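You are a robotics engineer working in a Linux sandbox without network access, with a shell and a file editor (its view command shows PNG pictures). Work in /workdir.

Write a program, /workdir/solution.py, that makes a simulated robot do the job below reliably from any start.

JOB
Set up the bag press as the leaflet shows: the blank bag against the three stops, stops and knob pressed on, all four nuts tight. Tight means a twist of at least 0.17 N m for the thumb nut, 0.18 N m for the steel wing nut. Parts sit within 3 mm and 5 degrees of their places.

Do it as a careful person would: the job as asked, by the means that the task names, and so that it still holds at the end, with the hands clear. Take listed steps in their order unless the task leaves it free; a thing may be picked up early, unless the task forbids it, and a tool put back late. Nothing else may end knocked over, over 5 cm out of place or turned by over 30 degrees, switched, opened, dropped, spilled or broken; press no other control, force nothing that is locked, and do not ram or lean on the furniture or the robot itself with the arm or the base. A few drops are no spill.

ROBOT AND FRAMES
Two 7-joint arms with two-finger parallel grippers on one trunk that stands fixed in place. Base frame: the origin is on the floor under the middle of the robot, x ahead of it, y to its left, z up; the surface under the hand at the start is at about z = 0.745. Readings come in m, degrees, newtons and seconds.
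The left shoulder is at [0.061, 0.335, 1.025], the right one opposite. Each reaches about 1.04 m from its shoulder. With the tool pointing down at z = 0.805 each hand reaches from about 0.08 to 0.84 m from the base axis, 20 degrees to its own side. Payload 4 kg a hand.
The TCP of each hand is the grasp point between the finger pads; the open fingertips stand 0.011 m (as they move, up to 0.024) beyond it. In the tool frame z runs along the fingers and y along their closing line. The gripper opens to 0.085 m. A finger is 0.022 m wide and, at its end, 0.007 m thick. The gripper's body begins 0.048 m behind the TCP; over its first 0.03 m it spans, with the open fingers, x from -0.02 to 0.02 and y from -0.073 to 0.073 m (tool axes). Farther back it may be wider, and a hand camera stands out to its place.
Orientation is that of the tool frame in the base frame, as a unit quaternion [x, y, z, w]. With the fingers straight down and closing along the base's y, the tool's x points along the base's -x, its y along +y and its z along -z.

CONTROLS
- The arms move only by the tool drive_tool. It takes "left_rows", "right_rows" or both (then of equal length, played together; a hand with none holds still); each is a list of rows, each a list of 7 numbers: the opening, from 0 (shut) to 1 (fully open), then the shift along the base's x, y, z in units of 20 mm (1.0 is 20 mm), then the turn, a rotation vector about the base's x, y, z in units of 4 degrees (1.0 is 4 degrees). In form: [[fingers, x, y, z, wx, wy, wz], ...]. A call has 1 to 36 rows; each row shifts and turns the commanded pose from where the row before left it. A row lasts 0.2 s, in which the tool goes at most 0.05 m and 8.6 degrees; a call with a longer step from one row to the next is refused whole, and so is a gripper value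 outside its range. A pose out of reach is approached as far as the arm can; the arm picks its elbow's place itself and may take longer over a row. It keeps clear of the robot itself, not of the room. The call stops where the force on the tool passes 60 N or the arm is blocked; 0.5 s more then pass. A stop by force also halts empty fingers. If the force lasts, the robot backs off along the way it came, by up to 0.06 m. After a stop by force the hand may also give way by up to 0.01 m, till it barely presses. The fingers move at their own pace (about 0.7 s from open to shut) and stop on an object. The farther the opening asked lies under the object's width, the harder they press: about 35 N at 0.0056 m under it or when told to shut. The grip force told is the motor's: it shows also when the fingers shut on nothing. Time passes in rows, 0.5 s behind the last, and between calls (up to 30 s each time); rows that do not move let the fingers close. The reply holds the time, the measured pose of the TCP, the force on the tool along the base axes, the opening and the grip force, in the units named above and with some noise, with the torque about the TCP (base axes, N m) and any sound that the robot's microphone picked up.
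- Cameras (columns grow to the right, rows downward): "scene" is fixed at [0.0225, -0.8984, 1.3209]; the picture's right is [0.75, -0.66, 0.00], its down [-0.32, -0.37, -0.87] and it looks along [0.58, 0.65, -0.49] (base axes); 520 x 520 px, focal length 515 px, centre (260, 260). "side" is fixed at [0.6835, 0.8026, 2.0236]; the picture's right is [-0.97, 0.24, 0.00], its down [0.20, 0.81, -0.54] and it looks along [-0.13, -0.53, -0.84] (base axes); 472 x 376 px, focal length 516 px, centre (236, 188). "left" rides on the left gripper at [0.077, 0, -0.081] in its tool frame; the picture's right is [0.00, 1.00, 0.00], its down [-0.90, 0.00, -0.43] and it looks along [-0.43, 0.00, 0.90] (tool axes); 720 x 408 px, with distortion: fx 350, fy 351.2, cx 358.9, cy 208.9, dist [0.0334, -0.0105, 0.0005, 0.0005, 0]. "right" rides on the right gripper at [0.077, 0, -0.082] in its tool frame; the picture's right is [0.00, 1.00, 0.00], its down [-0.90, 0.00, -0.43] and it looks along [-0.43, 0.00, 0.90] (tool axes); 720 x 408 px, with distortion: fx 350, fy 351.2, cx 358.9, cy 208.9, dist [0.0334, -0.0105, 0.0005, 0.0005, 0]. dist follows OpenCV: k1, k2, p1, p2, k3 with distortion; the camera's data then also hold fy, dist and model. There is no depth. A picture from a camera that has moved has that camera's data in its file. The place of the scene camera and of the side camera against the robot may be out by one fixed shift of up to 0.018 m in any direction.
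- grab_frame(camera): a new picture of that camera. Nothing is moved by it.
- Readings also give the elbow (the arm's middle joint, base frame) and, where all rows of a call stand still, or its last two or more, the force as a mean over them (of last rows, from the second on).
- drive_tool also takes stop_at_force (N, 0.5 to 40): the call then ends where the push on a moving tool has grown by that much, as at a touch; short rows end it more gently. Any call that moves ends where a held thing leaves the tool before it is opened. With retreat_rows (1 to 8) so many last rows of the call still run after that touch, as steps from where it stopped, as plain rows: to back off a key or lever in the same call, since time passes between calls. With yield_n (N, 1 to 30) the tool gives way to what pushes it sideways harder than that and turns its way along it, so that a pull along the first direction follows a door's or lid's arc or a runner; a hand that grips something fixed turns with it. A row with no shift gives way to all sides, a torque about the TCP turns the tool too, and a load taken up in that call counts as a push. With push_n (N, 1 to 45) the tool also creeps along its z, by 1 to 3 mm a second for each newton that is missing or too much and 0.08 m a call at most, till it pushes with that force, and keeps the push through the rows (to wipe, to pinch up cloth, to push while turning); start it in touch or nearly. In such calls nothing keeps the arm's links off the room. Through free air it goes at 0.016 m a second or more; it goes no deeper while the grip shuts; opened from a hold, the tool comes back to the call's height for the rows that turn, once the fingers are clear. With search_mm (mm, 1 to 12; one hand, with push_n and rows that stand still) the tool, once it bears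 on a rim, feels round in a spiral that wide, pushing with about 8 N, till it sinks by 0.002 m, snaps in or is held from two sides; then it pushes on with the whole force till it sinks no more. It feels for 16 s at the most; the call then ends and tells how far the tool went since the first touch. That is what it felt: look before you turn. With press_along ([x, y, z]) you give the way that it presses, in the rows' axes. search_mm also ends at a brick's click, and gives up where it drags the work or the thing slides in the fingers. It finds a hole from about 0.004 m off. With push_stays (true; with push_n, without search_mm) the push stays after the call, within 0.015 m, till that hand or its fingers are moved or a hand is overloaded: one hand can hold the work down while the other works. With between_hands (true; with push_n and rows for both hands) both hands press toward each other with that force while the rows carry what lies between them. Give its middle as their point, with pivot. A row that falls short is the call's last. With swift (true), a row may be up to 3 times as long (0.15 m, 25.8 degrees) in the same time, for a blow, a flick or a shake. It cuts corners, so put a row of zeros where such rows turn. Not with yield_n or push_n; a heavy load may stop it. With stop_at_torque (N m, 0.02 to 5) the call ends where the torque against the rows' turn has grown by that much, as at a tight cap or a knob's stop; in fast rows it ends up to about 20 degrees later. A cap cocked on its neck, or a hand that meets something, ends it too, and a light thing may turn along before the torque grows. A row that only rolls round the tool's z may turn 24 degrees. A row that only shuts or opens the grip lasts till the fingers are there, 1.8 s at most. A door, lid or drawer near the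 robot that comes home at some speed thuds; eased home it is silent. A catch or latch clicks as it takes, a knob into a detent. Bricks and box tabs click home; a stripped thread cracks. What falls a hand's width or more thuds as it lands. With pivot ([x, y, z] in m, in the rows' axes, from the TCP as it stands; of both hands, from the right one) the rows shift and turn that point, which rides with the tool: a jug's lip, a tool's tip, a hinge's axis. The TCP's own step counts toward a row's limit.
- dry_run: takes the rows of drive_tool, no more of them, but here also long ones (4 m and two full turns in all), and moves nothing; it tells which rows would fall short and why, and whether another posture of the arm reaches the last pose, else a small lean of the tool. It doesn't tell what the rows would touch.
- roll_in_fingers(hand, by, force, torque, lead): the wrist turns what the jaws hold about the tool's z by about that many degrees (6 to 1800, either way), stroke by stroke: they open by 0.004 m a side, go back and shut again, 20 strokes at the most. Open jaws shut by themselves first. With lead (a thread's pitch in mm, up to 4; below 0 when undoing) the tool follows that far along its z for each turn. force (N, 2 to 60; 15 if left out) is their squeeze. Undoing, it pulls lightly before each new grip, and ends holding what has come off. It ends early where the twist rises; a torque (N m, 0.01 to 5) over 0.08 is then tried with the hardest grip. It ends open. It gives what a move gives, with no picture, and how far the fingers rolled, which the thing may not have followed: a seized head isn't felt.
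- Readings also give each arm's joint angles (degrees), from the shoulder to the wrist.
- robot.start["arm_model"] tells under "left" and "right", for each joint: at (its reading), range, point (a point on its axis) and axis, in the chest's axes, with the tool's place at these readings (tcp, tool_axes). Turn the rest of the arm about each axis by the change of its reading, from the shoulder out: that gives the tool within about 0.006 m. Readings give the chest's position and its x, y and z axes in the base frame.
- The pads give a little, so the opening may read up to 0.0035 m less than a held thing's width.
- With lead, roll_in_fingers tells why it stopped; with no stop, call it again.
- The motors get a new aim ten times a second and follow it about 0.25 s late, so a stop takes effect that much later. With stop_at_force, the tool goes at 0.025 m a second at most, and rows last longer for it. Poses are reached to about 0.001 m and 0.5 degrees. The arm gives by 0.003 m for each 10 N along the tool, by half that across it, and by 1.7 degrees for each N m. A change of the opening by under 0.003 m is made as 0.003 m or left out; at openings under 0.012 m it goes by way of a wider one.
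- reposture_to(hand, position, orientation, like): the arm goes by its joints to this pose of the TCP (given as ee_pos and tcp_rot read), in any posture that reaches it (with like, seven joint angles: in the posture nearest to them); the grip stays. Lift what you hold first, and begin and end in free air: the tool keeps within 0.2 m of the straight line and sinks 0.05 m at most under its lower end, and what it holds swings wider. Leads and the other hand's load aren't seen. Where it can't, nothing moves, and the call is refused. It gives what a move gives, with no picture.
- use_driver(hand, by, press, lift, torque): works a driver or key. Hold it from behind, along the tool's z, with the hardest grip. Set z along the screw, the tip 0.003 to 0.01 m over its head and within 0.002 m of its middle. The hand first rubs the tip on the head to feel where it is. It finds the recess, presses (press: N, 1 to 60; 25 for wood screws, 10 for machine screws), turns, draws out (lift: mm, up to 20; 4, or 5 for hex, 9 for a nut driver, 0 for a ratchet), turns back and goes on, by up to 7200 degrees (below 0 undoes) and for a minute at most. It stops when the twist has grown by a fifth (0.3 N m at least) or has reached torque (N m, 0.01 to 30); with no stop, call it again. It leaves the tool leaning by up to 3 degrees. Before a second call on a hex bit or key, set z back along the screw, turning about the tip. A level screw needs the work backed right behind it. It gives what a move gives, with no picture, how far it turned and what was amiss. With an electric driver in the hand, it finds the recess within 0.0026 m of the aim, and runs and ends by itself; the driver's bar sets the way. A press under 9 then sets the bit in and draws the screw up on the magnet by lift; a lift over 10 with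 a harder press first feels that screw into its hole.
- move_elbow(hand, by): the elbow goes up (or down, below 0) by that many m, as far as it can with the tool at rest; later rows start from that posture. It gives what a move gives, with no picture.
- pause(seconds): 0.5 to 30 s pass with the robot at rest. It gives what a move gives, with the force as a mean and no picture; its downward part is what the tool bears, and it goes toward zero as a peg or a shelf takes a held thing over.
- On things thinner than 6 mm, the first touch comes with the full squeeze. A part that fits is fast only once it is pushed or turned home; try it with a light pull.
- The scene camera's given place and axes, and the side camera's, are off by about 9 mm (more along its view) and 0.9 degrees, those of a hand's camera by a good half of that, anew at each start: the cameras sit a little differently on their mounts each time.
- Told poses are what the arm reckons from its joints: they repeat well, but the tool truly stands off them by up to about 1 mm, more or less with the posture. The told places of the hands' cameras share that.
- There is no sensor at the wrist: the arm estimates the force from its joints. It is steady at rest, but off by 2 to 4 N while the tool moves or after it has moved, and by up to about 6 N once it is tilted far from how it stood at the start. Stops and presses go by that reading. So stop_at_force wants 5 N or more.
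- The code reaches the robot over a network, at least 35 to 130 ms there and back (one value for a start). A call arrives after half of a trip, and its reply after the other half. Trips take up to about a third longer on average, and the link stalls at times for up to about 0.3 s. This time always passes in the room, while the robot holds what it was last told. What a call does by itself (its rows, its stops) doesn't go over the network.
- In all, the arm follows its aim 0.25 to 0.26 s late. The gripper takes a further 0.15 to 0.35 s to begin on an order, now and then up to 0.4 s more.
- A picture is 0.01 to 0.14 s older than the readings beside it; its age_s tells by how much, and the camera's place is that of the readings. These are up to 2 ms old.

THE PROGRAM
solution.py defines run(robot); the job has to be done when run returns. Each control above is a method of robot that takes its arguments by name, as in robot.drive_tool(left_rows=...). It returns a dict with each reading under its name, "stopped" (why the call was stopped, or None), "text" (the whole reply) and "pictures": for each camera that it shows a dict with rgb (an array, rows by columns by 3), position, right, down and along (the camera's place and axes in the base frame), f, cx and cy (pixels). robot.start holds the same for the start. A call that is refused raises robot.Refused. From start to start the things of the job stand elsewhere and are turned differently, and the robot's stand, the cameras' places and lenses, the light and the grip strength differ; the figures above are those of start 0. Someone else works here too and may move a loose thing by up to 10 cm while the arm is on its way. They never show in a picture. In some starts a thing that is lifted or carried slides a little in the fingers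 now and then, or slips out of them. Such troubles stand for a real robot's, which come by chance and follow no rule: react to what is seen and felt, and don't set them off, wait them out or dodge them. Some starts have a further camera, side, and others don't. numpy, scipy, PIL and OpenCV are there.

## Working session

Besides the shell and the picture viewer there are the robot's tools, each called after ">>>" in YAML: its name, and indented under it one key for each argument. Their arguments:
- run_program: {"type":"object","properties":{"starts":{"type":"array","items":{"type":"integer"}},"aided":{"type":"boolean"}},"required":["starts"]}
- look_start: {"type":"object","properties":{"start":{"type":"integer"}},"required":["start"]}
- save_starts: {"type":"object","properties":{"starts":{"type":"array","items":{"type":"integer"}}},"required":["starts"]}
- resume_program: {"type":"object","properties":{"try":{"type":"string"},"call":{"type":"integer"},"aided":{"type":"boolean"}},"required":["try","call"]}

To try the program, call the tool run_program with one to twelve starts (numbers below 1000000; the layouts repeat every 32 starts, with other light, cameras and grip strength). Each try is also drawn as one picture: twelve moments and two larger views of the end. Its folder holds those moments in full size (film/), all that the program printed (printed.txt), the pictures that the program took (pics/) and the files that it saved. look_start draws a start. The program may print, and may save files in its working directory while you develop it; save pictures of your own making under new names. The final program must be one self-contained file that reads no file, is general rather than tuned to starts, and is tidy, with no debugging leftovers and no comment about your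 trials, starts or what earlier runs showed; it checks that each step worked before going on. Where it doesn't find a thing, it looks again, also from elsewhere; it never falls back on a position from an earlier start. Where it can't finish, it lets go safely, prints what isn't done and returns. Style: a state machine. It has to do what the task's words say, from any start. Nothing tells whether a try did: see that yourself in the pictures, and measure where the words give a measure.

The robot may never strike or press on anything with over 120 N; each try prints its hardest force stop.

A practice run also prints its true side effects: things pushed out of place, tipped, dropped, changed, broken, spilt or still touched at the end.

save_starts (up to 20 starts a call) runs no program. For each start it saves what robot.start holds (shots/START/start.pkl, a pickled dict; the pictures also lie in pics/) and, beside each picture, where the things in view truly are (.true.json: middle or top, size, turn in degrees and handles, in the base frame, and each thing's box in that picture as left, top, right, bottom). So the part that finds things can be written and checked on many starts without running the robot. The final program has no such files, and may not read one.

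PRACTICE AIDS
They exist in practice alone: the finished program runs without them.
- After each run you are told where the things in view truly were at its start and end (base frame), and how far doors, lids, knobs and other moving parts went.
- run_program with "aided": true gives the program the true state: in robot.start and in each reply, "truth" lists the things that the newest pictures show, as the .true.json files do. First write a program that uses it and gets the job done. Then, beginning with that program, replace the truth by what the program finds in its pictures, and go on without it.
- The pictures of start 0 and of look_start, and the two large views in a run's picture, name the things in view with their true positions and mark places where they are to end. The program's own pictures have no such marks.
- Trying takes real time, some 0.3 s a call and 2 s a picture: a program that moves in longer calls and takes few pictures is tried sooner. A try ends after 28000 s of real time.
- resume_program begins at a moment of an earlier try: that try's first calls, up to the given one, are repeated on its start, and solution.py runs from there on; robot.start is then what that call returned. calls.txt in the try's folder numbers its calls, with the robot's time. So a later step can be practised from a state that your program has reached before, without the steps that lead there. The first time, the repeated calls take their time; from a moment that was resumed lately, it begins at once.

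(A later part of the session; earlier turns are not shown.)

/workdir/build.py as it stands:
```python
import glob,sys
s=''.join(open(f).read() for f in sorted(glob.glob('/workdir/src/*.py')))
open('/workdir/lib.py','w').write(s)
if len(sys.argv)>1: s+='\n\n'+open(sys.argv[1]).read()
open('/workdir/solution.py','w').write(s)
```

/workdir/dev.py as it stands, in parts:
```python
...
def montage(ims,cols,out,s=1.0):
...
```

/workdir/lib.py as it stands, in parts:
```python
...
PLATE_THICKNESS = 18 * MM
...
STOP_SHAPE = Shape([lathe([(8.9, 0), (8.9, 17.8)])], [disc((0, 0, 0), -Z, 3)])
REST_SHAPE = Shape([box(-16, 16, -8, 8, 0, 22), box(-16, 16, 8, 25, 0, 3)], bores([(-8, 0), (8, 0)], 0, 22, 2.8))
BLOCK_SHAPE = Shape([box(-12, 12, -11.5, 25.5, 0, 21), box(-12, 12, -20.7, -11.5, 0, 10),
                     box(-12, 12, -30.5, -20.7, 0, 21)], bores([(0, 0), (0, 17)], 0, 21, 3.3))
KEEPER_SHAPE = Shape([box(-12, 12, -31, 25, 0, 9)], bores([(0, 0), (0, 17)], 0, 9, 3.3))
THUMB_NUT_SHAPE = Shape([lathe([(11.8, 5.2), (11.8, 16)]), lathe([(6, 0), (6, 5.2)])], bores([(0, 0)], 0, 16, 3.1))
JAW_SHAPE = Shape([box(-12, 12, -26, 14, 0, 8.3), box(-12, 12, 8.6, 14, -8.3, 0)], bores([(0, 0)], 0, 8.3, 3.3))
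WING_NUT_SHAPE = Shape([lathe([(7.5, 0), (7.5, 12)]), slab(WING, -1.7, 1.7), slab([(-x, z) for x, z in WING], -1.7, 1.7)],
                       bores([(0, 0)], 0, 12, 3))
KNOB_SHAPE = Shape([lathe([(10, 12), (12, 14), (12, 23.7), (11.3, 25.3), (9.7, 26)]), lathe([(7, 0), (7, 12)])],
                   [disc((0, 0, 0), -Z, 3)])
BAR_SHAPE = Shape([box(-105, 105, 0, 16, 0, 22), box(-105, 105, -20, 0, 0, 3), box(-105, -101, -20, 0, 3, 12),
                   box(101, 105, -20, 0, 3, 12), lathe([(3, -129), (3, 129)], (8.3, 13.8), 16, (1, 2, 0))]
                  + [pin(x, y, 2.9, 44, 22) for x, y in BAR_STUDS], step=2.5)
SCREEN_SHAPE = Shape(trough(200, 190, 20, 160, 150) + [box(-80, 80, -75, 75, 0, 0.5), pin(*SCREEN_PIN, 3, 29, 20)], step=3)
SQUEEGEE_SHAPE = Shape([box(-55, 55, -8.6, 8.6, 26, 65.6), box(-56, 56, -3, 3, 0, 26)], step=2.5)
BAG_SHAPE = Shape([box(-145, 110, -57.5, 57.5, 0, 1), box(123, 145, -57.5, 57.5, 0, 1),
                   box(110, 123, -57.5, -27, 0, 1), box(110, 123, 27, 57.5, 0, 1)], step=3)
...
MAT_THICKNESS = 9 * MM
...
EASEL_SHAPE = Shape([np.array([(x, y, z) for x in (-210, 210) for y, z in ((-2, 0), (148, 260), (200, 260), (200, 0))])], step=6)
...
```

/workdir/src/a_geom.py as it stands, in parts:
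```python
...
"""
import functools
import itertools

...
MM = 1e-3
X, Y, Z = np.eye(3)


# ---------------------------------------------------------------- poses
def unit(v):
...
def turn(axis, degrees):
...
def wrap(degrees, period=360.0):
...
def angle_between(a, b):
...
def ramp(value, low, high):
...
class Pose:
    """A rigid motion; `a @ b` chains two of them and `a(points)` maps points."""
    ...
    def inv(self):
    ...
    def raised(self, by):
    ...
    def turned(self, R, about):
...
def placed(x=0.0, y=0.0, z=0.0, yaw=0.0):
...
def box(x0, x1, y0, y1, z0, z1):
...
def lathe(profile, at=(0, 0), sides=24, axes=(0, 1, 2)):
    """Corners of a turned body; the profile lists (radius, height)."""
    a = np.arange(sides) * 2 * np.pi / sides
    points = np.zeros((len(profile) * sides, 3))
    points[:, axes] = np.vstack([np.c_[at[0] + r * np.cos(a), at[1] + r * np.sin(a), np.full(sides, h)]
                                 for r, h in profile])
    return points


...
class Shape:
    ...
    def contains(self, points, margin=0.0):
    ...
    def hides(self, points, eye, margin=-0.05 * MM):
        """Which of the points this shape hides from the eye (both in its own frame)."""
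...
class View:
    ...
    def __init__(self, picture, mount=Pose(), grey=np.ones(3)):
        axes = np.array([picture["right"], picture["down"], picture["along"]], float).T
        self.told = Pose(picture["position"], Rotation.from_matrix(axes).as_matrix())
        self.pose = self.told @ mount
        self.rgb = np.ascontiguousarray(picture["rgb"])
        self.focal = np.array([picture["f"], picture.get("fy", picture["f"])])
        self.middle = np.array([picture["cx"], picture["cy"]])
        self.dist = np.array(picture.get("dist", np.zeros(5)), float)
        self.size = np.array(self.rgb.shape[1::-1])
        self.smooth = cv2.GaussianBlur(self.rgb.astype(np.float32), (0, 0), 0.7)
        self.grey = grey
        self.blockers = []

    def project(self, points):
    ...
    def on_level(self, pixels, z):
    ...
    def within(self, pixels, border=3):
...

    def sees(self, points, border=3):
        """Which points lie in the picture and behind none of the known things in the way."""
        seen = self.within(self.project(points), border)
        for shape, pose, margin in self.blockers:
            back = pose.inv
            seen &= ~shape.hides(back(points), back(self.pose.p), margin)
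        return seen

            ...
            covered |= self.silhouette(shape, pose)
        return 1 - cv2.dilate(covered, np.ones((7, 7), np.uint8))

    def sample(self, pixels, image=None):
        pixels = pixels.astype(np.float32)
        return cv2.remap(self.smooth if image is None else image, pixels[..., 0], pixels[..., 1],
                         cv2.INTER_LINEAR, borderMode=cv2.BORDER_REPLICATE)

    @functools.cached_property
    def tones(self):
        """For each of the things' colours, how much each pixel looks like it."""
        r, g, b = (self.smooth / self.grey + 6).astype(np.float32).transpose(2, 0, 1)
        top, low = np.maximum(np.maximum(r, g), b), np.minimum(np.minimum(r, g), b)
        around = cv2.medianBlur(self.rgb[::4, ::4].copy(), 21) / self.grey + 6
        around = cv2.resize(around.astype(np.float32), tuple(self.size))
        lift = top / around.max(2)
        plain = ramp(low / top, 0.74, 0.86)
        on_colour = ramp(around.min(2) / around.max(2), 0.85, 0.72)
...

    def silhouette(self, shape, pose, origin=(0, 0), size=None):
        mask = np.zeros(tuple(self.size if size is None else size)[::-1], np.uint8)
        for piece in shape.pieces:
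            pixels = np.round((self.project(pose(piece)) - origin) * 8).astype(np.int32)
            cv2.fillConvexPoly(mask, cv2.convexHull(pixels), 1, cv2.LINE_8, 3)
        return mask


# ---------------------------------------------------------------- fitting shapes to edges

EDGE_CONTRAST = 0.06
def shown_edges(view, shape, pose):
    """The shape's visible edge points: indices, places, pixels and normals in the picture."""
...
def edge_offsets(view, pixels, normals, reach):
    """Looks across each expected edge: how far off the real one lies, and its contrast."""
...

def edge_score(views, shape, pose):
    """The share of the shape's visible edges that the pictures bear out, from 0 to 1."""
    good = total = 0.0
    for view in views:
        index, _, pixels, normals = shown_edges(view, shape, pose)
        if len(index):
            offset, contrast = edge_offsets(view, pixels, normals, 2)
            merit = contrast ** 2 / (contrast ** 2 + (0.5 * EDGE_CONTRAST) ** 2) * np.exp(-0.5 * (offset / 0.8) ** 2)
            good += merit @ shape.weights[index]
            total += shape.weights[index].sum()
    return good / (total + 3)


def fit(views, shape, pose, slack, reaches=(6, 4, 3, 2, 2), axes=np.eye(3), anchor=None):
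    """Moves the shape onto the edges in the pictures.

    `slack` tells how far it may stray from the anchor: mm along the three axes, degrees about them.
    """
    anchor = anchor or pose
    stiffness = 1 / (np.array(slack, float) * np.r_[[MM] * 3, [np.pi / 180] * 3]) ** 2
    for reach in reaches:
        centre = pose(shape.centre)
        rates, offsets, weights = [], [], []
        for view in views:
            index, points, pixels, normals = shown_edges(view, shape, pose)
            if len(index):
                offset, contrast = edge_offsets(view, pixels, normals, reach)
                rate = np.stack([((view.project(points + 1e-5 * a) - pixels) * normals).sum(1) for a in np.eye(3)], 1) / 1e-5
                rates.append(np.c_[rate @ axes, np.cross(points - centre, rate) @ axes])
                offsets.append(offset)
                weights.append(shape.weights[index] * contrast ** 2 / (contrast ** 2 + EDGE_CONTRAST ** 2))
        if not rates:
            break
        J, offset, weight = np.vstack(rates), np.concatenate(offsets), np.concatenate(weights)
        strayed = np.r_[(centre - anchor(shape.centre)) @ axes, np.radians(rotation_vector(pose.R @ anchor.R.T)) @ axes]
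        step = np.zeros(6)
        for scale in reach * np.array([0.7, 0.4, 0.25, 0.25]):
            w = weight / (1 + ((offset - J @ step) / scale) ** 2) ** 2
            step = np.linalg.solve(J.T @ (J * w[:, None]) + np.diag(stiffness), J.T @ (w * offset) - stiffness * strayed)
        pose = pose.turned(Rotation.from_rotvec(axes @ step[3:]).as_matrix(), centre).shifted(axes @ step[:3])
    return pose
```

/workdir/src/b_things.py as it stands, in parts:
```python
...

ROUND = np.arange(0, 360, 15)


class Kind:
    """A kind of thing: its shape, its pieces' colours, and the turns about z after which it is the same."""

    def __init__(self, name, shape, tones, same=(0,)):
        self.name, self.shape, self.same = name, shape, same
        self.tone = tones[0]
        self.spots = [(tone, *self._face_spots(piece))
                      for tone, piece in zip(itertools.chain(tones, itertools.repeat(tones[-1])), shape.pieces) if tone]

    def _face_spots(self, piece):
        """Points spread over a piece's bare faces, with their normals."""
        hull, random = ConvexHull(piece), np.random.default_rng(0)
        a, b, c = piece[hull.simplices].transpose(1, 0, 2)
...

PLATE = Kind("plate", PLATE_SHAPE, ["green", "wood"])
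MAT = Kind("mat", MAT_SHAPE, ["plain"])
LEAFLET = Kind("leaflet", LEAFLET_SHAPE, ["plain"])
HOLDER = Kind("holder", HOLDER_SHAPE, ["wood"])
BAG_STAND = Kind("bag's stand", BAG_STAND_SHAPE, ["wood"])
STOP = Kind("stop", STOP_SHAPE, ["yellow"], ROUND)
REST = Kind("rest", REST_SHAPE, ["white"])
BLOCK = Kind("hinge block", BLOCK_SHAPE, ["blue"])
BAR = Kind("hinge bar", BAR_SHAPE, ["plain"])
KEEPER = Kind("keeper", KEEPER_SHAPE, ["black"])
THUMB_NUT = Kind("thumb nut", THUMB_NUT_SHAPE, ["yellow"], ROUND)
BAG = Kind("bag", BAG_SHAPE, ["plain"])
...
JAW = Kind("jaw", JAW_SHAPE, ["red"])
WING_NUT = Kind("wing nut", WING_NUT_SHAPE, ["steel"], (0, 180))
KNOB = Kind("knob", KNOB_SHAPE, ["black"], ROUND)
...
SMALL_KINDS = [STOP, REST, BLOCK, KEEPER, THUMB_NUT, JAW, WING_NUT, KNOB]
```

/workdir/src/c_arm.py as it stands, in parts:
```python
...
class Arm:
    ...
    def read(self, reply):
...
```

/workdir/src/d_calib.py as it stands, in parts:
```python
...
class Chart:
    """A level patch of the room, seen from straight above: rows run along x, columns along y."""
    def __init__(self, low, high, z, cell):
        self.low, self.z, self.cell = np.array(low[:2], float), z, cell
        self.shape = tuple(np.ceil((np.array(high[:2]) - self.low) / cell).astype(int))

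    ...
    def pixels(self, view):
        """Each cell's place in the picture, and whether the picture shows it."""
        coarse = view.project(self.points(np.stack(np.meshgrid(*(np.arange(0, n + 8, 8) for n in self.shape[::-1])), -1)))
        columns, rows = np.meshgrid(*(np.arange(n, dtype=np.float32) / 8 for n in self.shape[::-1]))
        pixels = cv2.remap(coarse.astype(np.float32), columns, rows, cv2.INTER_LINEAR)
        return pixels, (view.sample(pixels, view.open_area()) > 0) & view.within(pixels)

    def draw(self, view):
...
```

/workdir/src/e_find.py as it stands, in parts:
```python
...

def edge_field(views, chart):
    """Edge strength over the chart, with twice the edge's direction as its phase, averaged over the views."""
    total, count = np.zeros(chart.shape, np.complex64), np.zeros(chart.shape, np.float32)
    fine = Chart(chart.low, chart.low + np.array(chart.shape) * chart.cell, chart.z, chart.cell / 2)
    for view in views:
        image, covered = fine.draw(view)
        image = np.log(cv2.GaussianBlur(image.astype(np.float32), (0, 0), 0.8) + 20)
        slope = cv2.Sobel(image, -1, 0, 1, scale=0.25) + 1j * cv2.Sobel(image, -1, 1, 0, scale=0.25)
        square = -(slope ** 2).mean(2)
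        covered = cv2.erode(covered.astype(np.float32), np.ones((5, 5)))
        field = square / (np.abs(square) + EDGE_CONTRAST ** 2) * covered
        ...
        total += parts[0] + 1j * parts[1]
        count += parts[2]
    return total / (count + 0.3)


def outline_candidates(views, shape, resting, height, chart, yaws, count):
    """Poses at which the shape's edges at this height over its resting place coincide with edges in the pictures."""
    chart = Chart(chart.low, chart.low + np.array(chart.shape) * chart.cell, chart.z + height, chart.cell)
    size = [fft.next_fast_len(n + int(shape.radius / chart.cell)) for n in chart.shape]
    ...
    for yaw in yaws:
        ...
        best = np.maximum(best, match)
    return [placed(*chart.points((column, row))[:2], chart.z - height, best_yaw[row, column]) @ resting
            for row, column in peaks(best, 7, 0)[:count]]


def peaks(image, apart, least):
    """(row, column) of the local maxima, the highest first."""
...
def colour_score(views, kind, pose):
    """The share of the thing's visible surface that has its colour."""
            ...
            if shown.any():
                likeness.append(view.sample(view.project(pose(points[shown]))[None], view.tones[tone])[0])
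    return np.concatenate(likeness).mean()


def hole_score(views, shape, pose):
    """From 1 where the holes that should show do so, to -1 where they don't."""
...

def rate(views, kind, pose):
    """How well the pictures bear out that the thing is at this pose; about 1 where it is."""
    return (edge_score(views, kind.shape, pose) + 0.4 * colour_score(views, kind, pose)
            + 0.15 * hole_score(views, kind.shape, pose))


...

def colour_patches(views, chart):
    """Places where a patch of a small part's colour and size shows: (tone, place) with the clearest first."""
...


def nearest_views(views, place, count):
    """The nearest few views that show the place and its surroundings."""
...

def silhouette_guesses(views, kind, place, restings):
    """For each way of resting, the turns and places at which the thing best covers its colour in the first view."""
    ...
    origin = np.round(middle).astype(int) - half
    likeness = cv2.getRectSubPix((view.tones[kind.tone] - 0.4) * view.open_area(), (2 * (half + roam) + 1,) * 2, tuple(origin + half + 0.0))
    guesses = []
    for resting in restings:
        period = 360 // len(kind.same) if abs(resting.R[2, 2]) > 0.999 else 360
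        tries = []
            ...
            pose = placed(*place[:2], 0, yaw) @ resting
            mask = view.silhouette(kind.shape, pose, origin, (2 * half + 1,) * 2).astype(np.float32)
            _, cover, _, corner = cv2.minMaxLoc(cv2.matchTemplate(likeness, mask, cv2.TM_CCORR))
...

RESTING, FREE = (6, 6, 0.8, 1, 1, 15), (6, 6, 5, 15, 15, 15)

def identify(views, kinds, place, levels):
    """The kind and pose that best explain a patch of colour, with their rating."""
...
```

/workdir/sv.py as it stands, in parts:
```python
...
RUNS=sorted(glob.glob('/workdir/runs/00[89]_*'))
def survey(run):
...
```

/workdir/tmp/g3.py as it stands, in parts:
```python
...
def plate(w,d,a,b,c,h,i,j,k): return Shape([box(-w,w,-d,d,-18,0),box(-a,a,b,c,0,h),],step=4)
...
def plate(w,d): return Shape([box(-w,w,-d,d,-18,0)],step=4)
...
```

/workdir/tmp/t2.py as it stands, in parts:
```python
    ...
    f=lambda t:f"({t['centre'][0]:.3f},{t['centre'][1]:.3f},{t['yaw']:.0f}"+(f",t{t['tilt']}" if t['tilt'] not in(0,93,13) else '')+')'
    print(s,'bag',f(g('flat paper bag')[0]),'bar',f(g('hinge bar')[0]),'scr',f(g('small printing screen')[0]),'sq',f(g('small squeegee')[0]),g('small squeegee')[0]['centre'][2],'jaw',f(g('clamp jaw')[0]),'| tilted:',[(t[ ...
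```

View /workdir/tmp/a.png

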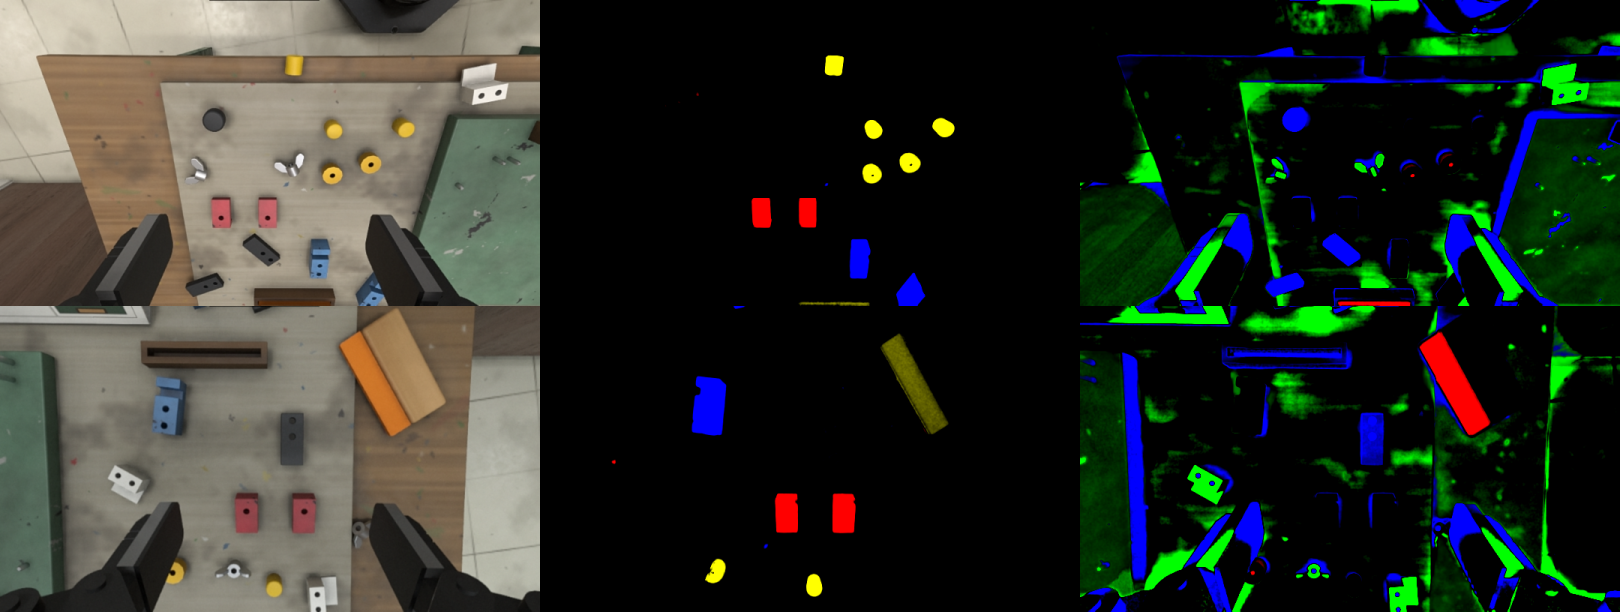

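```bash
cd /workdir && python3 - <<'E'
s=open('/workdir/src/a_geom.py').read()
s=s.replace("import functools\n","import copy\nimport functools\n")
a=s.index('    def sees(self'); b=s.index('    def sample(self')
s=s[:a]+'''    def among(self, things):
        """The same view, knowing that these things may stand in the way."""
        view = copy.copy(self)
        view.blockers = self.blockers + [(thing.shape, thing.pose, -0.3 * MM) for thing in things]
        view.__dict__.pop("open_area", None)
        return view

    def hidden(self, points):
        hidden = np.zeros(len(points), bool)
        sight = unit(points - self.pose.p)
        for shape, pose, margin in self.blockers:
            offset = pose(shape.centre) - self.pose.p
            near = np.flatnonzero(offset @ offset - (sight @ offset) ** 2 < (shape.radius + MM) ** 2)
            if len(near):
                back = pose.inv
                hidden[near] |= shape.hides(back(points[near]), back(self.pose.p), margin)
        return hidden

    def sees(self, points, border=3):
        """Which points lie in the picture and behind none of the known things in the way."""
        return self.within(self.project(points), border) & ~self.hidden(points)

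    def coarse_points(self, z):
        """Where the rays through every fourth pixel meet this level."""
        grid = np.stack(np.meshgrid(*(np.arange(1.5, n, 4) for n in self.size)), -1)
        return self.on_level(grid.reshape(-1, 2), z), grid.shape[:2]

    @functools.cached_property
    def open_area(self):
        """The pixels in which no known thing covers the bench."""
        points, shape = self.coarse_points(BENCH_LEVEL + 0.01)
        covered = cv2.dilate(self.hidden(points).reshape(shape).astype(np.uint8), np.ones((3, 3), np.uint8))
        return 1 - cv2.resize(covered, tuple(self.size), interpolation=cv2.INTER_NEAREST)

'''+s[b:]
a=s.index('    @functools.cached_property\n    def tones'); b=s.index('    def silhouette(self')
s=s[:a]+'''    def surroundings(self):
        """The colour of the bare surface round each pixel: a median over the surface that the pixel shows."""
        small = cv2.resize(self.rgb, tuple(self.size // 4), interpolation=cv2.INTER_AREA)
        surface = np.zeros(small.shape[:2], int)
        for number, thing in enumerate(self.surfaces, 1):
            points = thing.pose.inv(self.coarse_points(thing.pose.p[2] - 0.1 * MM)[0])
            surface[thing.shape.contains(points).reshape(surface.shape)] = number
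        neutral = (np.indices(surface.shape).sum(0) % 2 * 255).astype(np.uint8)[..., None]
        around = small.copy()
        for number in np.unique(surface):
            counted = (surface == number) & (self.open_area[::4, ::4] > 0)
            around[surface == number] = cv2.medianBlur(np.where(counted[..., None], small, neutral), 31)[surface == number]
        return cv2.resize(around, tuple(self.size), interpolation=cv2.INTER_NEAREST)

    def likeness(self, tone):
        """How much each pixel looks like this colour, from 0 to 1."""
        if not self.tones:
            r, g, b = (self.smooth / self.grey + 6).astype(np.float32).transpose(2, 0, 1)
            top, low = np.maximum(np.maximum(r, g), b), np.minimum(np.minimum(r, g), b)
            around = (self.surroundings() / self.grey + 6).astype(np.float32)
            lift = top / around.max(2)
            plain = ramp(low / top, 0.74, 0.86)
            paler = ramp(low / top - around.min(2) / around.max(2), 0.08, 0.18)
            white = plain * np.maximum(ramp(lift, 1.06, 1.22), paler * ramp(lift, 0.7, 0.9))
            black = ramp(low / top, 0.66, 0.8) * ramp(lift, 0.8, 0.62)
            self.tones.update(
                yellow=ramp((np.minimum(r, g) - b) / top, 0.3, 0.42),
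                orange=ramp((r - b) / r, 0.58, 0.7) * ramp((r - g) / r, 0.2, 0.3) * ramp((g - b) / r, 0.1, 0.2),
                red=ramp((r - g) / r, 0.27, 0.38) * ramp((g - b) / r, 0.2, 0.1),
                green=ramp((g - r) / g, 0.08, 0.18),
                blue=ramp((b - r) / b, 0.16, 0.3) * ramp((b - g) / b, 0.02, 0.1),
                wood=ramp((r - b) / r, 0.12, 0.24) * ramp((r - g) / r, 0.02, 0.08),
                steel=np.maximum(np.maximum(white, plain * paler), 0.6 * black), black=black, white=white, plain=plain)
        return self.tones[tone]

'''+s[b:]
s=s.replace("        self.blockers = []\n","        self.blockers, self.surfaces, self.tones = [], [], {}\n")
s=s.replace("X, Y, Z = np.eye(3)\n","X, Y, Z = np.eye(3)\nBENCH_LEVEL = 0.745\n")
a=s.index('    def silhouette(self'); b=s.index('# ---------------------------------------------------------------- fitting')
s=s[:a]+'''    def silhouette(self, shape, pose, origin, size):
        mask = np.zeros((size, size), np.float32)
        for piece in shape.pieces:
            pixels = np.round((self.project(pose(piece)) - origin) * 8).astype(np.int32)
            cv2.fillConvexPoly(mask, cv2.convexHull(pixels), 1, cv2.LINE_8, 3)
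        return mask


'''+s[b:]
open('/workdir/src/a_geom.py','w').write(s)
s=open('/workdir/src/d_calib.py').read()
s=s.replace("view.open_area()","view.open_area")
open('/workdir/src/d_calib.py','w').write(s)
s=open('/workdir/src/e_find.py').read()
s=s.replace("view.open_area()","view.open_area").replace("view.tones[tone]","view.likeness(tone)").replace("view.tones[kind.tone]","view.likeness(kind.tone)")
s=s.replace("(2 * half + 1,) * 2).astype(np.float32)","2 * half + 1)")
a=s.index('def colour_patches'); b=s.index('def nearest_views')
s=s[:a]+'''def colour_patches(views, chart, tones):
    """Places where a patch of a small part's colour, size and crispness shows: (tone, place), the clearest first."""
    blur = lambda image, size: cv2.GaussianBlur(image, (0, 0), size / chart.cell)
    total, count = np.zeros((len(tones) + 1,) + chart.shape, np.float32), np.full(chart.shape, 1e-3, np.float32)
    for view in views:
        pixels, covered = chart.pixels(view)
        slope = slope_field(view.sample(pixels), covered)
        crispness = blur(np.abs(slope), 9 * MM) - np.hypot(blur(slope.real, 9 * MM), blur(slope.imag, 9 * MM))
        weight = blur(covered.astype(np.float32), 5 * MM) ** 4 * covered * (0.25 / np.linalg.norm(chart.grid - view.pose.p, axis=2)) ** 4
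        total += np.array([crispness] + [view.sample(pixels, view.likeness(tone)) for tone in tones]) * weight
        count += weight
    crispness, *likenesses = total / count
    found = []
    for tone, likeness in zip(tones, likenesses):
        strength = (blur(likeness, 7 * MM) - blur(likeness, 25 * MM)) * ramp(crispness, 0.05, 0.25)
        found += [(strength[row, column], tone, chart.grid[row, column])
                  for row, column in peaks(strength, round(0.012 / chart.cell), 0.07)]
    return [(tone, place) for _, tone, place in sorted(found, key=lambda patch: -patch[0])]


'''+s[b:]
a=s.index('def edge_field'); b=s.index('def outline_candidates')
s=s[:a]+'''def slope_field(image, covered):
    """Edge strength from 0 to 1, with twice the edge's direction as its phase."""
    image = np.log(image.astype(np.float32) + 20)
    square = -((cv2.Sobel(image, -1, 0, 1, scale=0.25) + 1j * cv2.Sobel(image, -1, 1, 0, scale=0.25)) ** 2).mean(2)
    return square / (np.abs(square) + (2 * EDGE_CONTRAST) ** 2) * cv2.erode(covered.astype(np.float32), np.ones((3, 3)))


def edge_field(views, chart):
    """The slope field over the chart, averaged over the views."""
    total, count = np.zeros(chart.shape, np.complex64), np.zeros(chart.shape, np.float32)
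    fine = Chart(chart.low, chart.high, chart.z, chart.cell / 2)
    for view in views:
        pixels, covered = fine.pixels(view)
        field = slope_field(view.sample(pixels), covered)
        real, imaginary, weight = (cv2.GaussianBlur(a.astype(np.float32), (0, 0), 1)[::2, ::2] for a in (field.real, field.imag, covered))
        total += real + 1j * imaginary
        count += weight
    return total / (count + 0.3)


'''+s[b:]
s=s.replace("chart = Chart(chart.low, chart.low + np.array(chart.shape) * chart.cell, chart.z + height, chart.cell)","chart = Chart(chart.low, chart.high, chart.z + height, chart.cell)")
open('/workdir/src/e_find.py','w').write(s)
s=open('/workdir/src/d_calib.py').read()
s=s.replace('''        self.low, self.z, self.cell = np.array(low[:2], float), z, cell
        self.shape = tuple(np.ceil((np.array(high[:2]) - self.low) / cell).astype(int))''','''        self.low, self.high, self.z, self.cell = np.array(low[:2], float), np.array(high[:2], float), z, cell
        self.shape = tuple(np.ceil((self.high - self.low) / cell).astype(int))''')
open('/workdir/src/d_calib.py','w').write(s)
s=open('/workdir/src/b_things.py').read()
s=s.replace('''PLATE = Kind(''','''class Thing:
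    def __init__(self, kind, pose):
        self.kind, self.shape, self.pose = kind, kind.shape, pose
        self.seated = False

    @property
    def place(self):
        return self.pose(self.shape.centre)


PLATE = Kind(''',1)
s=s.replace('''HOLDER = Kind(''','''EASEL = Kind("leaflet's easel", EASEL_SHAPE, [None])
HOLDER = Kind(''',1)
open('/workdir/src/b_things.py','w').write(s)
E
python3 build.py; cat > tmp/det.py <<'E'
from sv import *
import time,sys
from meas import draw,montage
NAMES={'screen rest':REST,'hinge block':BLOCK,'hinge keeper':KEEPER,'clamp jaw':JAW,'register stop':STOP,'thumb nut':THUMB_NUT}
ims=[]
for run in [r for r in RUNS if r[-2:] in sys.argv[1:] or len(sys.argv)<2]:
    V,T,P,d=survey(run); t=time.time(); R=V['right']
    mat=P@placed(.0004,.0972,-.018)
    spots=mat(np.c_[np.random.default_rng(0).uniform(-1,1,(500,2))*(.46,.28),np.zeros(500)])
    cols=np.vstack([v.sample(v.project(spots[v.sees(spots)])[None])[0] for v in R]); 
    g=np.median(cols/cols.mean(1,keepdims=True),0)
    for v in R: v.grey=g; v.surfaces=[Thing(MAT,mat),Thing(PLATE,P)]
    R=[v.among([Thing(EASEL,P@placed(.0405,.1832,-.018)),Thing(HOLDER,P@placed(.3105,.1515,-.018))]) for v in R]
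    ch=Chart(P.p+(-.22,-.6,0),P.p+(.38,.15,0),.762,.0015)
    found=[]; pat=colour_patches(R,ch,sorted({k.tone for k in SMALL_KINDS})); t1=time.time()-t
    need={k:3 if k is STOP else 1 if k is KNOB else 2 for k in SMALL_KINDS}; n=0
    for i,(tone,place) in enumerate(pat):
        if any(np.linalg.norm((p(k.shape.centre)-place)[:2])<k.shape.radius for s,k,p,_ in found if s>0.9): continue
        kinds=[k for k in SMALL_KINDS if k.tone==tone or {k.tone,tone}=={'white','steel'}]
        if all(sum(s>.9 and kk is k for s,kk,p,_ in found)>=need[k] for k in kinds): continue
        q=mat.inv(place+box(-12,12,-12,12,0,0)*MM); inside=(np.abs(q[:,:2])<(.4685,.2825)).all(1)
        onplate=(np.abs(P.inv(place)[:2])<(.146,.15)).all()
        levels=[.772] if onplate else sorted({.754 if i else .745 for i in inside})
        s,k,p=identify(R,kinds,place,levels); n+=1
        if k: found.append((s,k,p,i))
    found.sort(key=lambda f:-f[0]); print(run[-2:],np.round(g,2),len(pat),n,round(t1,1),round(time.time()-t,1))
    out=[]; ok=[]
    for s,k,p,i in found[:19]:
        c=p(k.shape.centre); m=[t for t in T if NAMES.get(t['name']) is k and np.linalg.norm(c-t['centre'])<.012]
        tag=''
        if m:
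            dy=wrap(p.yaw-m[0]['yaw']) if len(k.same)==1 else 0
            tl=p.tilt
            if k is KEEPER and tl>90: tl=180-tl; dy=wrap(dy+180)
            tag='ok' if abs(tl-m[0]['tilt'])<5 and abs(dy)<4 and np.linalg.norm(c-m[0]['centre'])<.0035 else f"BAD(dy{dy:.0f},tilt{p.tilt:.0f}/{m[0]['tilt']},{np.linalg.norm(c-m[0]['centre'])*1e3:.0f}mm)"
        elif k in (WING_NUT,KNOB,THUMB_NUT): tag=str(np.round(-p.R[2],2))
        if tag=='ok': ok.append(round(float(s),2))
        else: out.append(f'#{i} {k.name[-7:]} {s:.2f} {tag}')
        vs=nearest_views(R,c,1)
        if not tag=='ok' and s>.6 and vs and not (k in (KNOB,THUMB_NUT) and p.tilt<5 and s>1):
            im=draw(vs[0],k.shape,p,150); cv2.putText(im,f'{run[-2:]} {k.name[-7:]} {s:.2f}',(0,12),0,.45,(255,0,0)); ims.append(im)
    print('   ok',len(ok),min(ok),max(ok),'; '.join(out))
montage(ims[:100],10,'tmp/a.png')
E
./py tmp/det.py 32 39 36 51
```

```text
36 [1.07 1.02 0.91] 83 16 1.2 10.4
   ok 12 0.97 1.34 #10 umb nut 1.28 [ 0.   -0.01 -1.  ]; #0 knob 1.19 [ 0.  0. -1.]; #23 ing nut 0.97 [-0.02 -1.    0.  ]; #21 ing nut 0.96 [-0.06 -1.   -0.04]
32 [1.05 1.03 0.93] 91 50 1.3 25.7
   ok 11 1.04 1.35 #3 umb nut 1.26 [-0.01 -0.02 -1.  ]; #6 knob 1.17 [ 0. -0. -1.]; #25 ing nut 1.13 [-0.  0. -1.]; #20 stop 1.08 BAD(dy0,tilt2/0,4mm); #22 ing nut 0.71 [-0.15  0.96 -0.23]; #28 ing nut 0.71 [-0.15  0.96 -0.23]; #34 ing nut 0.56 [-0.76 -0.09 -0.64]; #51 rest 0.53 
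39 [1.11 1.01 0.87] 83 45 1.4 27.7
   ok 15 0.81 1.17 #5 umb nut 1.10 [-0.01 -0.01 -1.  ]; #6 knob 1.00 [-0.  0. -1.]; #23 ing nut 0.92 [ 0.01  0.01 -1.  ]; #25 ing nut 0.78 [-0.01 -1.   -0.03]
51 [1.07 1.03 0.9 ] 85 74 1.4 38.2
   ok 9 0.87 1.09 #9 keeper 1.13 BAD(dy0,tilt172/0,3mm); #5 umb nut 1.03 [-0.01 -0.02 -1.  ]; #6 e block 1.02 BAD(dy-179,tilt179/0,1mm); #0 knob 0.98 [ 0. -0. -1.]; #15 keeper 0.89 BAD(dy1,tilt171/0,3mm); #10 keeper 0.89 BAD(dy1,tilt171/0,3mm); #24 ing nut 0.85 [-0.01 -0.01 -1.  ]; #30 ing nut 0.85 [-0.01 -0.01 -1.  ]; #65 keeper 0.79 ; #28 ing nut 0.72 [ 0.27 -0.96  0.1 ]
```

View /workdir/tmp/a.png

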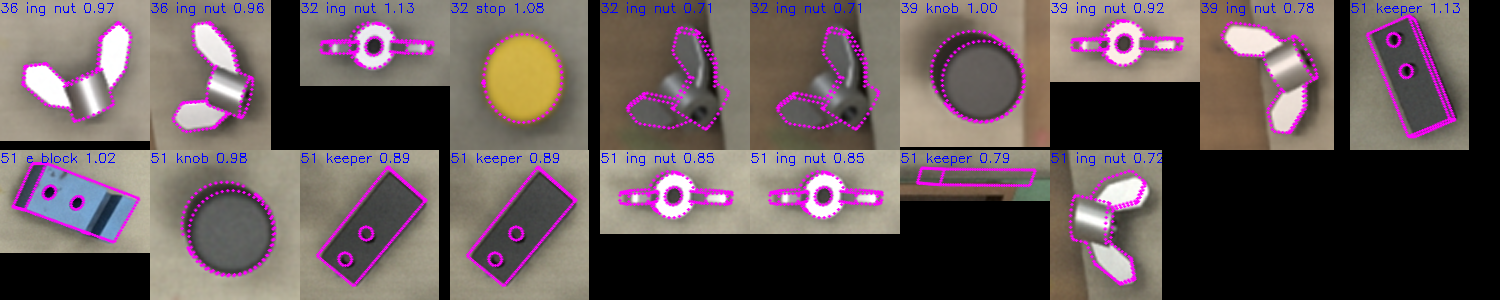

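```bash
cd /workdir && python3 - <<'E'
s=open('/workdir/src/a_geom.py').read()
s=s.replace("a = np.arange(sides) * 2 * np.pi / sides","a = (np.arange(sides) + 0.5) * 2 * np.pi / sides")
a=s.index('def edge_score'); b=s.index('def fit(')
s=s[:a]+'''def edge_support(views, shape, pose):
    """How much of the shape's edges the pictures bear out, and how much of them they should show."""
    good = total = 0.0
    for view in views:
        index, _, pixels, normals = shown_edges(view, shape, pose)
        if len(index):
            offset, contrast = edge_offsets(view, pixels, normals, 2)
            merit = contrast ** 2 / (contrast ** 2 + (0.5 * EDGE_CONTRAST) ** 2) * np.exp(-0.5 * (offset / 0.8) ** 2)
            good += merit @ shape.weights[index]
            total += shape.weights[index].sum()
    return good, total


def edge_score(views, shape, pose):
    good, total = edge_support(views, shape, pose)
    return good / (total + 3)


'''+s[b:]
open('/workdir/src/a_geom.py','w').write(s)

s=open('/workdir/src/b_things.py').read()
s=s.replace('''ROUND = np.arange(0, 360, 15)
''','''ROUND = [placed(yaw=yaw) for yaw in range(0, 360, 15)]
TWO_WAYS = [Pose(), placed(yaw=180)]
''')
s=s.replace('''"""A kind of thing: its shape, its pieces' colours, and the turns about z after which it is the same."""

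    def __init__(self, name, shape, tones, same=(0,)):
        self.name, self.shape, self.same = name, shape, same''','''"""A kind of thing: its shape, its pieces' colours, and the motions that leave it the same."""

    def __init__(self, name, shape, tones, same=(Pose(),), count=1):
        self.name, self.shape, self.same, self.count = name, shape, same, count''')
a=s.index('    @functools.cached_property\n    def restings'); b=s.index('class Thing')
s=s[:a]+'''    def lying(self, downs, apart):
        """It on the level z = 0 with its middle over the origin, once for each distinct one of its own directions down."""
        found = []
        for down in downs:
            if all(angle_between(same.R @ down, -pose.R[2]) > apart for same in self.same for pose in found):
                R = Rotation.align_vectors([-Z], [down])[0].as_matrix()
                found.append(Pose(np.r_[-(R @ self.shape.centre)[:2], -(self.shape.corners @ R[2]).min()], R))
        return found

    @functools.cached_property
    def restings(self):
        """The ways in which it stays lying on a level surface; upright comes first."""
        low, high = self.shape.corners.min(0), self.shape.corners.max(0)
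        inside = low + (high - low) * np.random.default_rng(0).random((4000, 3))
        corners = self.shape.corners - inside[self.shape.contains(inside)].mean(0)
        downs = []
        for *down, height in sorted(np.unique(ConvexHull(corners).equations.round(6), axis=0), key=lambda plane: plane[2]):
            foot = self.lying([np.array(down)], 0)[0].R @ corners[corners @ down + height > -0.05 * MM].T
            if ConvexHull(foot[:2].T, qhull_options="QJ").equations[:, 2].max() < 0.03 * height:
                downs.append(np.array(down))
        return self.lying(downs, 9)

    @functools.cached_property
    def leanings(self):
        """All the other ways in which it may lie when something props it up."""
        return self.lying(unit(np.random.default_rng(0).normal(size=(300, 3))), 24)


'''+s[b:]
a=s.index('STOP = Kind')
s=s[:a]+'''STOP = Kind("stop", STOP_SHAPE, ["yellow"], ROUND, 3)
REST = Kind("rest", REST_SHAPE, ["white"], count=2)
BLOCK = Kind("hinge block", BLOCK_SHAPE, ["blue"], count=2)
BAR = Kind("hinge bar", BAR_SHAPE, ["plain"])
KEEPER = Kind("keeper", KEEPER_SHAPE, ["black"], [Pose(), Pose((0, 0, 9 * MM), turn(Y, 180))], 2)
THUMB_NUT = Kind("thumb nut", THUMB_NUT_SHAPE, ["yellow"], ROUND, 2)
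BAG = Kind("bag", BAG_SHAPE, ["plain"])
SCREEN = Kind("screen", SCREEN_SHAPE, ["wood"] * 4 + ["green", None])
JAW = Kind("jaw", JAW_SHAPE, ["red"], count=2)
WING_NUT = Kind("wing nut", WING_NUT_SHAPE, ["steel"], TWO_WAYS, 2)
KNOB = Kind("knob", KNOB_SHAPE, ["black"], ROUND)
SQUEEGEE = Kind("squeegee", SQUEEGEE_SHAPE, ["wood", "orange"], TWO_WAYS)
SMALL_KINDS = [STOP, REST, BLOCK, KEEPER, THUMB_NUT, JAW, WING_NUT, KNOB]
'''
s=s.replace('''class Thing:
    def __init__(self, kind, pose):
        self.kind, self.shape, self.pose = kind, kind.shape, pose
        self.seated = False
''','''class Thing:
    def __init__(self, kind, pose, rating=0.0):
        self.kind, self.shape, self.pose, self.rating = kind, kind.shape, pose, rating
        self.seated = False
''')
open('/workdir/src/b_things.py','w').write(s)

s=open('/workdir/src/e_find.py').read()
s=s[:s.index('RESTING, FREE =')]
s=s.replace("period = 360 // len(kind.same) if abs(resting.R[2, 2]) > 0.999 else 360","period = 360 // sum(angle_between(same.R @ resting.R[2], resting.R[2]) < 1 for same in kind.same)")
s=s.replace('''def rate(views, kind, pose):
    """How well the pictures bear out that the thing is at this pose; about 1 where it is."""
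    return (edge_score(views, kind.shape, pose) + 0.4 * colour_score(views, kind, pose)
            + 0.15 * hole_score(views, kind.shape, pose))
''','''def sighting(views, kind, pose):
    """A supposed thing, rated by how well the pictures bear it out: about 1 where it truly is."""
    good, total = edge_support(views, kind.shape, pose)
    thing = Thing(kind, pose, good / (total + 3) + 0.4 * colour_score(views, kind, pose) + 0.15 * hole_score(views, kind.shape, pose))
    thing.evidence = good
    return thing
''')
s=s.replace('''    return [placed(*chart.points((column, row))[:2], chart.z - height, best_yaw[row, column]) @ resting
            for row, column in peaks(best, 7, 0)[:count]]''','''    return [placed(*chart.grid[row, column, :2], chart.z - height, best_yaw[row, column]) @ resting
            for row, column in peaks(best, 3, 0)[:count]]''')
open('/workdir/src/e_find.py','w').write(s)
E
cat > src/f_world.py <<'E'


# ---------------------------------------------------------------- what is known of the bench

RESTING, FREE = (6, 6, 0.8, 0.7, 0.7, 15), (6, 6, 5, 15, 15, 15)
DOUBTFUL, SURE = 0.6, 0.85


class World:
    """The things found so far, each where it was last seen."""

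    def __init__(self):
        self.things = []
        self.plate = self.mat = None

    def all(self, *kinds):
        return [thing for thing in self.things if thing.kind in kinds]

    def loose(self, kind):
        return [thing for thing in self.all(kind) if not thing.seated]

    def others(self, *things):
        return [thing for thing in self.things if thing not in things]

    def ground(self, points):
        """The height of the bench, the mat or the plate under the points."""
        level = np.full(len(points), self.plate.pose.p[2] - PLATE_THICKNESS - MAT_THICKNESS)
        for surface in (self.mat, self.plate):
            inside = (np.abs(surface.pose.inv(points)[:, :2]) < surface.shape.corners[:, :2].max(0)).all(1)
            level[inside] = surface.pose.p[2]
        return level

    def levels(self, place, reach):
        """The heights on which a thing near this place may lie."""
        levels = set(self.ground(place + lathe([(0, 0), (reach, 0)], sides=8)))
        for screen in self.all(SCREEN):
            inside = np.abs(screen.pose.inv(place)[:2])
            if (inside < 0.1).all():
                levels = {screen.pose.p[2]} | ({screen.pose.p[2] + 0.02} if (inside > 0.07).any() else set())
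        return sorted(levels)

    def dress(self, views, *but):
        """The views, knowing of all things but these."""
        for view in views:
            view.surfaces = [surface for surface in (self.mat, self.plate) if surface]
        return [view.among(self.others(*but)) for view in views]

    def overlap(self, thing, *but):
        """The share of the thing that would lie inside other things."""
        points = thing.pose(thing.shape.points)
        inside = points[:, 2] < self.ground(points) - 2.5 * MM
        for other in self.others(thing, *but):
            if np.linalg.norm(other.place - thing.place) < other.shape.radius + thing.shape.radius:
                inside |= other.shape.contains(other.pose.inv(points), -0.5 * MM)
        return inside.mean()

    def likeliest(self, sightings, *but):
        """The sighting that is best borne out, explains most, and lies as things do."""
        most = max(thing.evidence for thing in sightings) + 1

        def likelihood(thing):
            off = [min(angle_between(same.R @ thing.pose.R[2], resting.R[2]) for same in thing.kind.same) for resting in thing.kind.restings]
            propped = ramp(min(off), 2, 6) * (0.03 if len(self.levels(thing.place, thing.shape.radius)) > 1 else 0.1)
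            return (thing.rating + 0.3 * np.log((thing.evidence + 1) / most) + 0.08 * (np.argmin(off) == 0)
                    - propped - self.overlap(thing, *but))

        return sorted(sightings, key=likelihood, reverse=True)

    def identify(self, views, kinds, place, thorough=False):
        """The small part of one of these kinds that best explains what shows at this place."""
        views = nearest_views(views, place, 3)
        if not views:
            return None
        levels = self.levels(place, 0.015)

        def guesses(ways, count):
            ranked = {kind: silhouette_guesses(views, kind, place, ways(kind)) for kind in kinds}
            most = max(found[0][0] for found in ranked.values())
            return [(kind, pose) for kind in kinds for cover, pose in ranked[kind][:count] if cover >= min(0.6 * most, most)]

        found = [sighting(views, kind, fit(views[:2], kind.shape, pose, RESTING, (5, 3, 2)))
                 for kind, pose in guesses(lambda kind: [way.raised(z) for way in kind.restings for z in levels], 14)]
        found = self.likeliest(found)[:4]
        if len(views) > 1 and found[0].rating > 0.4:
            found += [sighting(views, thing.kind, fit(views, thing.shape, thing.pose, FREE, (5, 4, 3, 2, 2))) for thing in found]
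            if thorough and max(thing.rating for thing in found) < 1:
                found += [sighting(views, kind, fit(views, kind.shape, pose, FREE, (8, 6, 4, 3, 2, 2)))
                          for kind, pose in guesses(lambda kind: [way.raised(levels[0]) for way in kind.leanings], 40)]
        return self.likeliest(found)[0]

    def region(self, z, cell):
        """A chart of the mat and the bench round it."""
        corners = self.mat.pose(box(-590, 590, -315, 290, 0, 0) * MM)
        return Chart(corners.min(0), corners.max(0), z, cell)

    def missing(self, kind, least):
        return sum(thing.rating >= least or thing.seated for thing in self.all(kind)) < kind.count

    def spot_small_parts(self, views, kinds, patience=14):
        """Adds the parts of these kinds that the views show and that aren't known yet."""
        tones = sorted({kind.tone for kind in kinds})
        chart, tried = self.region(self.mat.pose.p[2] + 8 * MM, 1.5 * MM), []
        for tone, place in colour_patches(self.dress(views), chart, tones):
            alike = [kind for kind in SMALL_KINDS if kind.tone == tone or {kind.tone, tone} == {"white", "steel"}]
            taken = any(np.linalg.norm((thing.place - place)[:2]) < thing.shape.radius for thing in self.all(*SMALL_KINDS))
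            again = any(alike == kinds_tried and np.linalg.norm(place - there) < 0.012 for kinds_tried, there in tried)
            if taken or again or not patience or not any(self.missing(kind, SURE) for kind in alike if kind in kinds):
                continue
            tried.append((alike, place))
            thing = self.identify(self.dress(views), alike, place)
            if thing and thing.rating > DOUBTFUL and self.overlap(thing) < 0.2:
                self.things.append(thing)
            else:
                patience -= 1
        for kind in SMALL_KINDS:
            for thing in sorted(self.all(kind), key=lambda thing: (thing.seated, thing.rating))[:-kind.count]:
                self.things.remove(thing)

    def spot_large(self, views, kind, ways, chart, yaws, slack=(8, 8, 2, 1, 1, 3), count=5):
        """The best sighting of a large thing; `ways` lists its resting poses, each with the height of its clearest outline."""
        views, found = self.dress(views), []
        for resting, height in ways:
            rim = resting(kind.shape.points)
            middle = resting.inv(rim[np.abs(rim[:, 2] - height) < 2.5 * MM].mean(0))
            for pose in outline_candidates(views, kind.shape, resting, height, chart, yaws, count):
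                for flip in (0, 180) if np.ptp(yaws) > 150 else (0,):
                    near = nearest_views(views, pose(kind.shape.centre), 4) if kind.shape.radius < 0.2 else views
                    found.append(sighting(near, kind, fit(near, kind.shape, pose.turned(turn(Z, flip), pose(middle)), slack, (8, 5, 3, 2, 2))))
        return found
E
python3 build.py; cat > tmp/det.py <<'E'
from sv import *
import time,sys
from meas import draw,montage
NAMES={'screen rest':REST,'hinge block':BLOCK,'hinge keeper':KEEPER,'clamp jaw':JAW,'register stop':STOP,'thumb nut':THUMB_NUT}
ims=[]
for run in [r for r in RUNS if r[-2:] in sys.argv[1:] or len(sys.argv)<2]:
    V,T,P,d=survey(run); t=time.time(); R=V['right']
    mat=P@placed(.0004,.0972,-.018)
    spots=mat(np.c_[np.random.default_rng(0).uniform(-1,1,(500,2))*(.46,.28),np.zeros(500)])
    cols=np.vstack([v.sample(v.project(spots[v.sees(spots)])[None])[0] for v in R]); 
    g=np.median(cols/cols.mean(1,keepdims=True),0)
    for v in R: v.grey=g
    w=World(); w.plate=Thing(PLATE,P); w.mat=Thing(MAT,mat)
    w.things=[Thing(EASEL,P@placed(.0405,.1832,-.018)),Thing(HOLDER,P@placed(.3105,.1515,-.018))]
    w.spot_small_parts(R,SMALL_KINDS)
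    found=w.all(*SMALL_KINDS); print(run[-2:],len(found),round(time.time()-t,1),end='')
    out=[]; ok=[]
    for th in found:
        s,k,p=th.rating,th.kind,th.pose
        c=p(k.shape.centre); m=[t for t in T if NAMES.get(t['name']) is k and np.linalg.norm(c-t['centre'])<.012]
        tag=''
        if m:
            dy=wrap(p.yaw-m[0]['yaw']) if len(k.same)<3 else 0
            tl=p.tilt
            if k is KEEPER and tl>90: tl=180-tl; dy=wrap(dy+180)
            tag='ok' if abs(tl-m[0]['tilt'])<5 and abs(dy)<4 and np.linalg.norm(c-m[0]['centre'])<.0045 else f"BAD(dy{dy:.0f},tilt{p.tilt:.0f}/{m[0]['tilt']},{np.linalg.norm(c-m[0]['centre'])*1e3:.0f}mm)"
        elif k in (WING_NUT,KNOB,THUMB_NUT): tag='ok' if p.tilt<4 else str(np.round(-p.R[2],2))
        if tag=='ok': ok.append(round(float(s),2))
        else: out.append(f'{k.name[-7:]} {s:.2f} {tag}')
        vs=nearest_views(R,c,1)
        if not tag=='ok' and vs:
            im=draw(vs[0],k.shape,p,150); cv2.putText(im,f'{run[-2:]} {k.name[-7:]} {s:.2f}',(0,12),0,.45,(255,0,0)); ims.append(im)
    print('   ok',len(ok),min(ok),max(ok),'; '.join(out))
montage(ims[:100],10,'tmp/a.png')
E
./py tmp/det.py
```

```text
34 15 11.1   ok 15 0.9 1.17 
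36 16 10.7   ok 14 0.97 1.36 ing nut 0.99 [-0. -1. -0.]; ing nut 1.00 [-0.02 -1.    0.01]
32 16 18.9   ok 14 0.94 1.36 rest 0.71 BAD(dy0,tilt7/0,3mm); ing nut 1.02 [-0.06 -0.86  0.51]
39 16 17.7   ok 14 0.84 1.19 e block 0.80 BAD(dy179,tilt172/17,6mm); ing nut 0.80 [-0.03 -1.   -0.04]
42 16 19.1   ok 15 0.78 1.17 ing nut 0.84 [-0.11 -0.99 -0.01]
46 16 17.8   ok 16 0.82 1.19 
47 16 12.4   ok 14 1.03 1.36 keeper 1.12 BAD(dy-5,tilt13/20,4mm); ing nut 1.06 [-0.03 -1.    0.02]
51 15 15.8   ok 12 0.86 1.1 keeper 1.14 BAD(dy0,tilt8/0,3mm); keeper 0.91 BAD(dy1,tilt9/0,3mm); ing nut 0.71 [-0.2  -0.98  0.01]
53 16 12.0   ok 13 0.93 1.26 keeper 1.20 BAD(dy0,tilt11/0,6mm); keeper 1.13 BAD(dy-1,tilt8/0,7mm); knob 1.00 [-0.08  0.02 -1.  ]
55 16 20.0   ok 13 0.98 1.24 ing nut 0.92 [ 0. -0.  1.]; ing nut 0.95 [-0.   -0.89  0.46]; rest 0.80 
57 15 10.5   ok 13 1.02 1.34 ing nut 0.97 [-0.26 -0.97  0.  ]; ing nut 0.99 [-0.03 -1.    0.02]
59 16 12.1   ok 14 0.95 1.27 ing nut 0.91 [-0.01 -1.    0.04]; ing nut 0.87 [-0. -1.  0.]
62 16 19.6   ok 13 0.98 1.29 rest 0.87 BAD(dy-0,tilt8/24,6mm); ing nut 0.97 [-0.02 -1.    0.02]; ing nut 0.85 [-0.03 -1.   -0.01]
63 16 10.3   ok 16 0.97 1.34 
```

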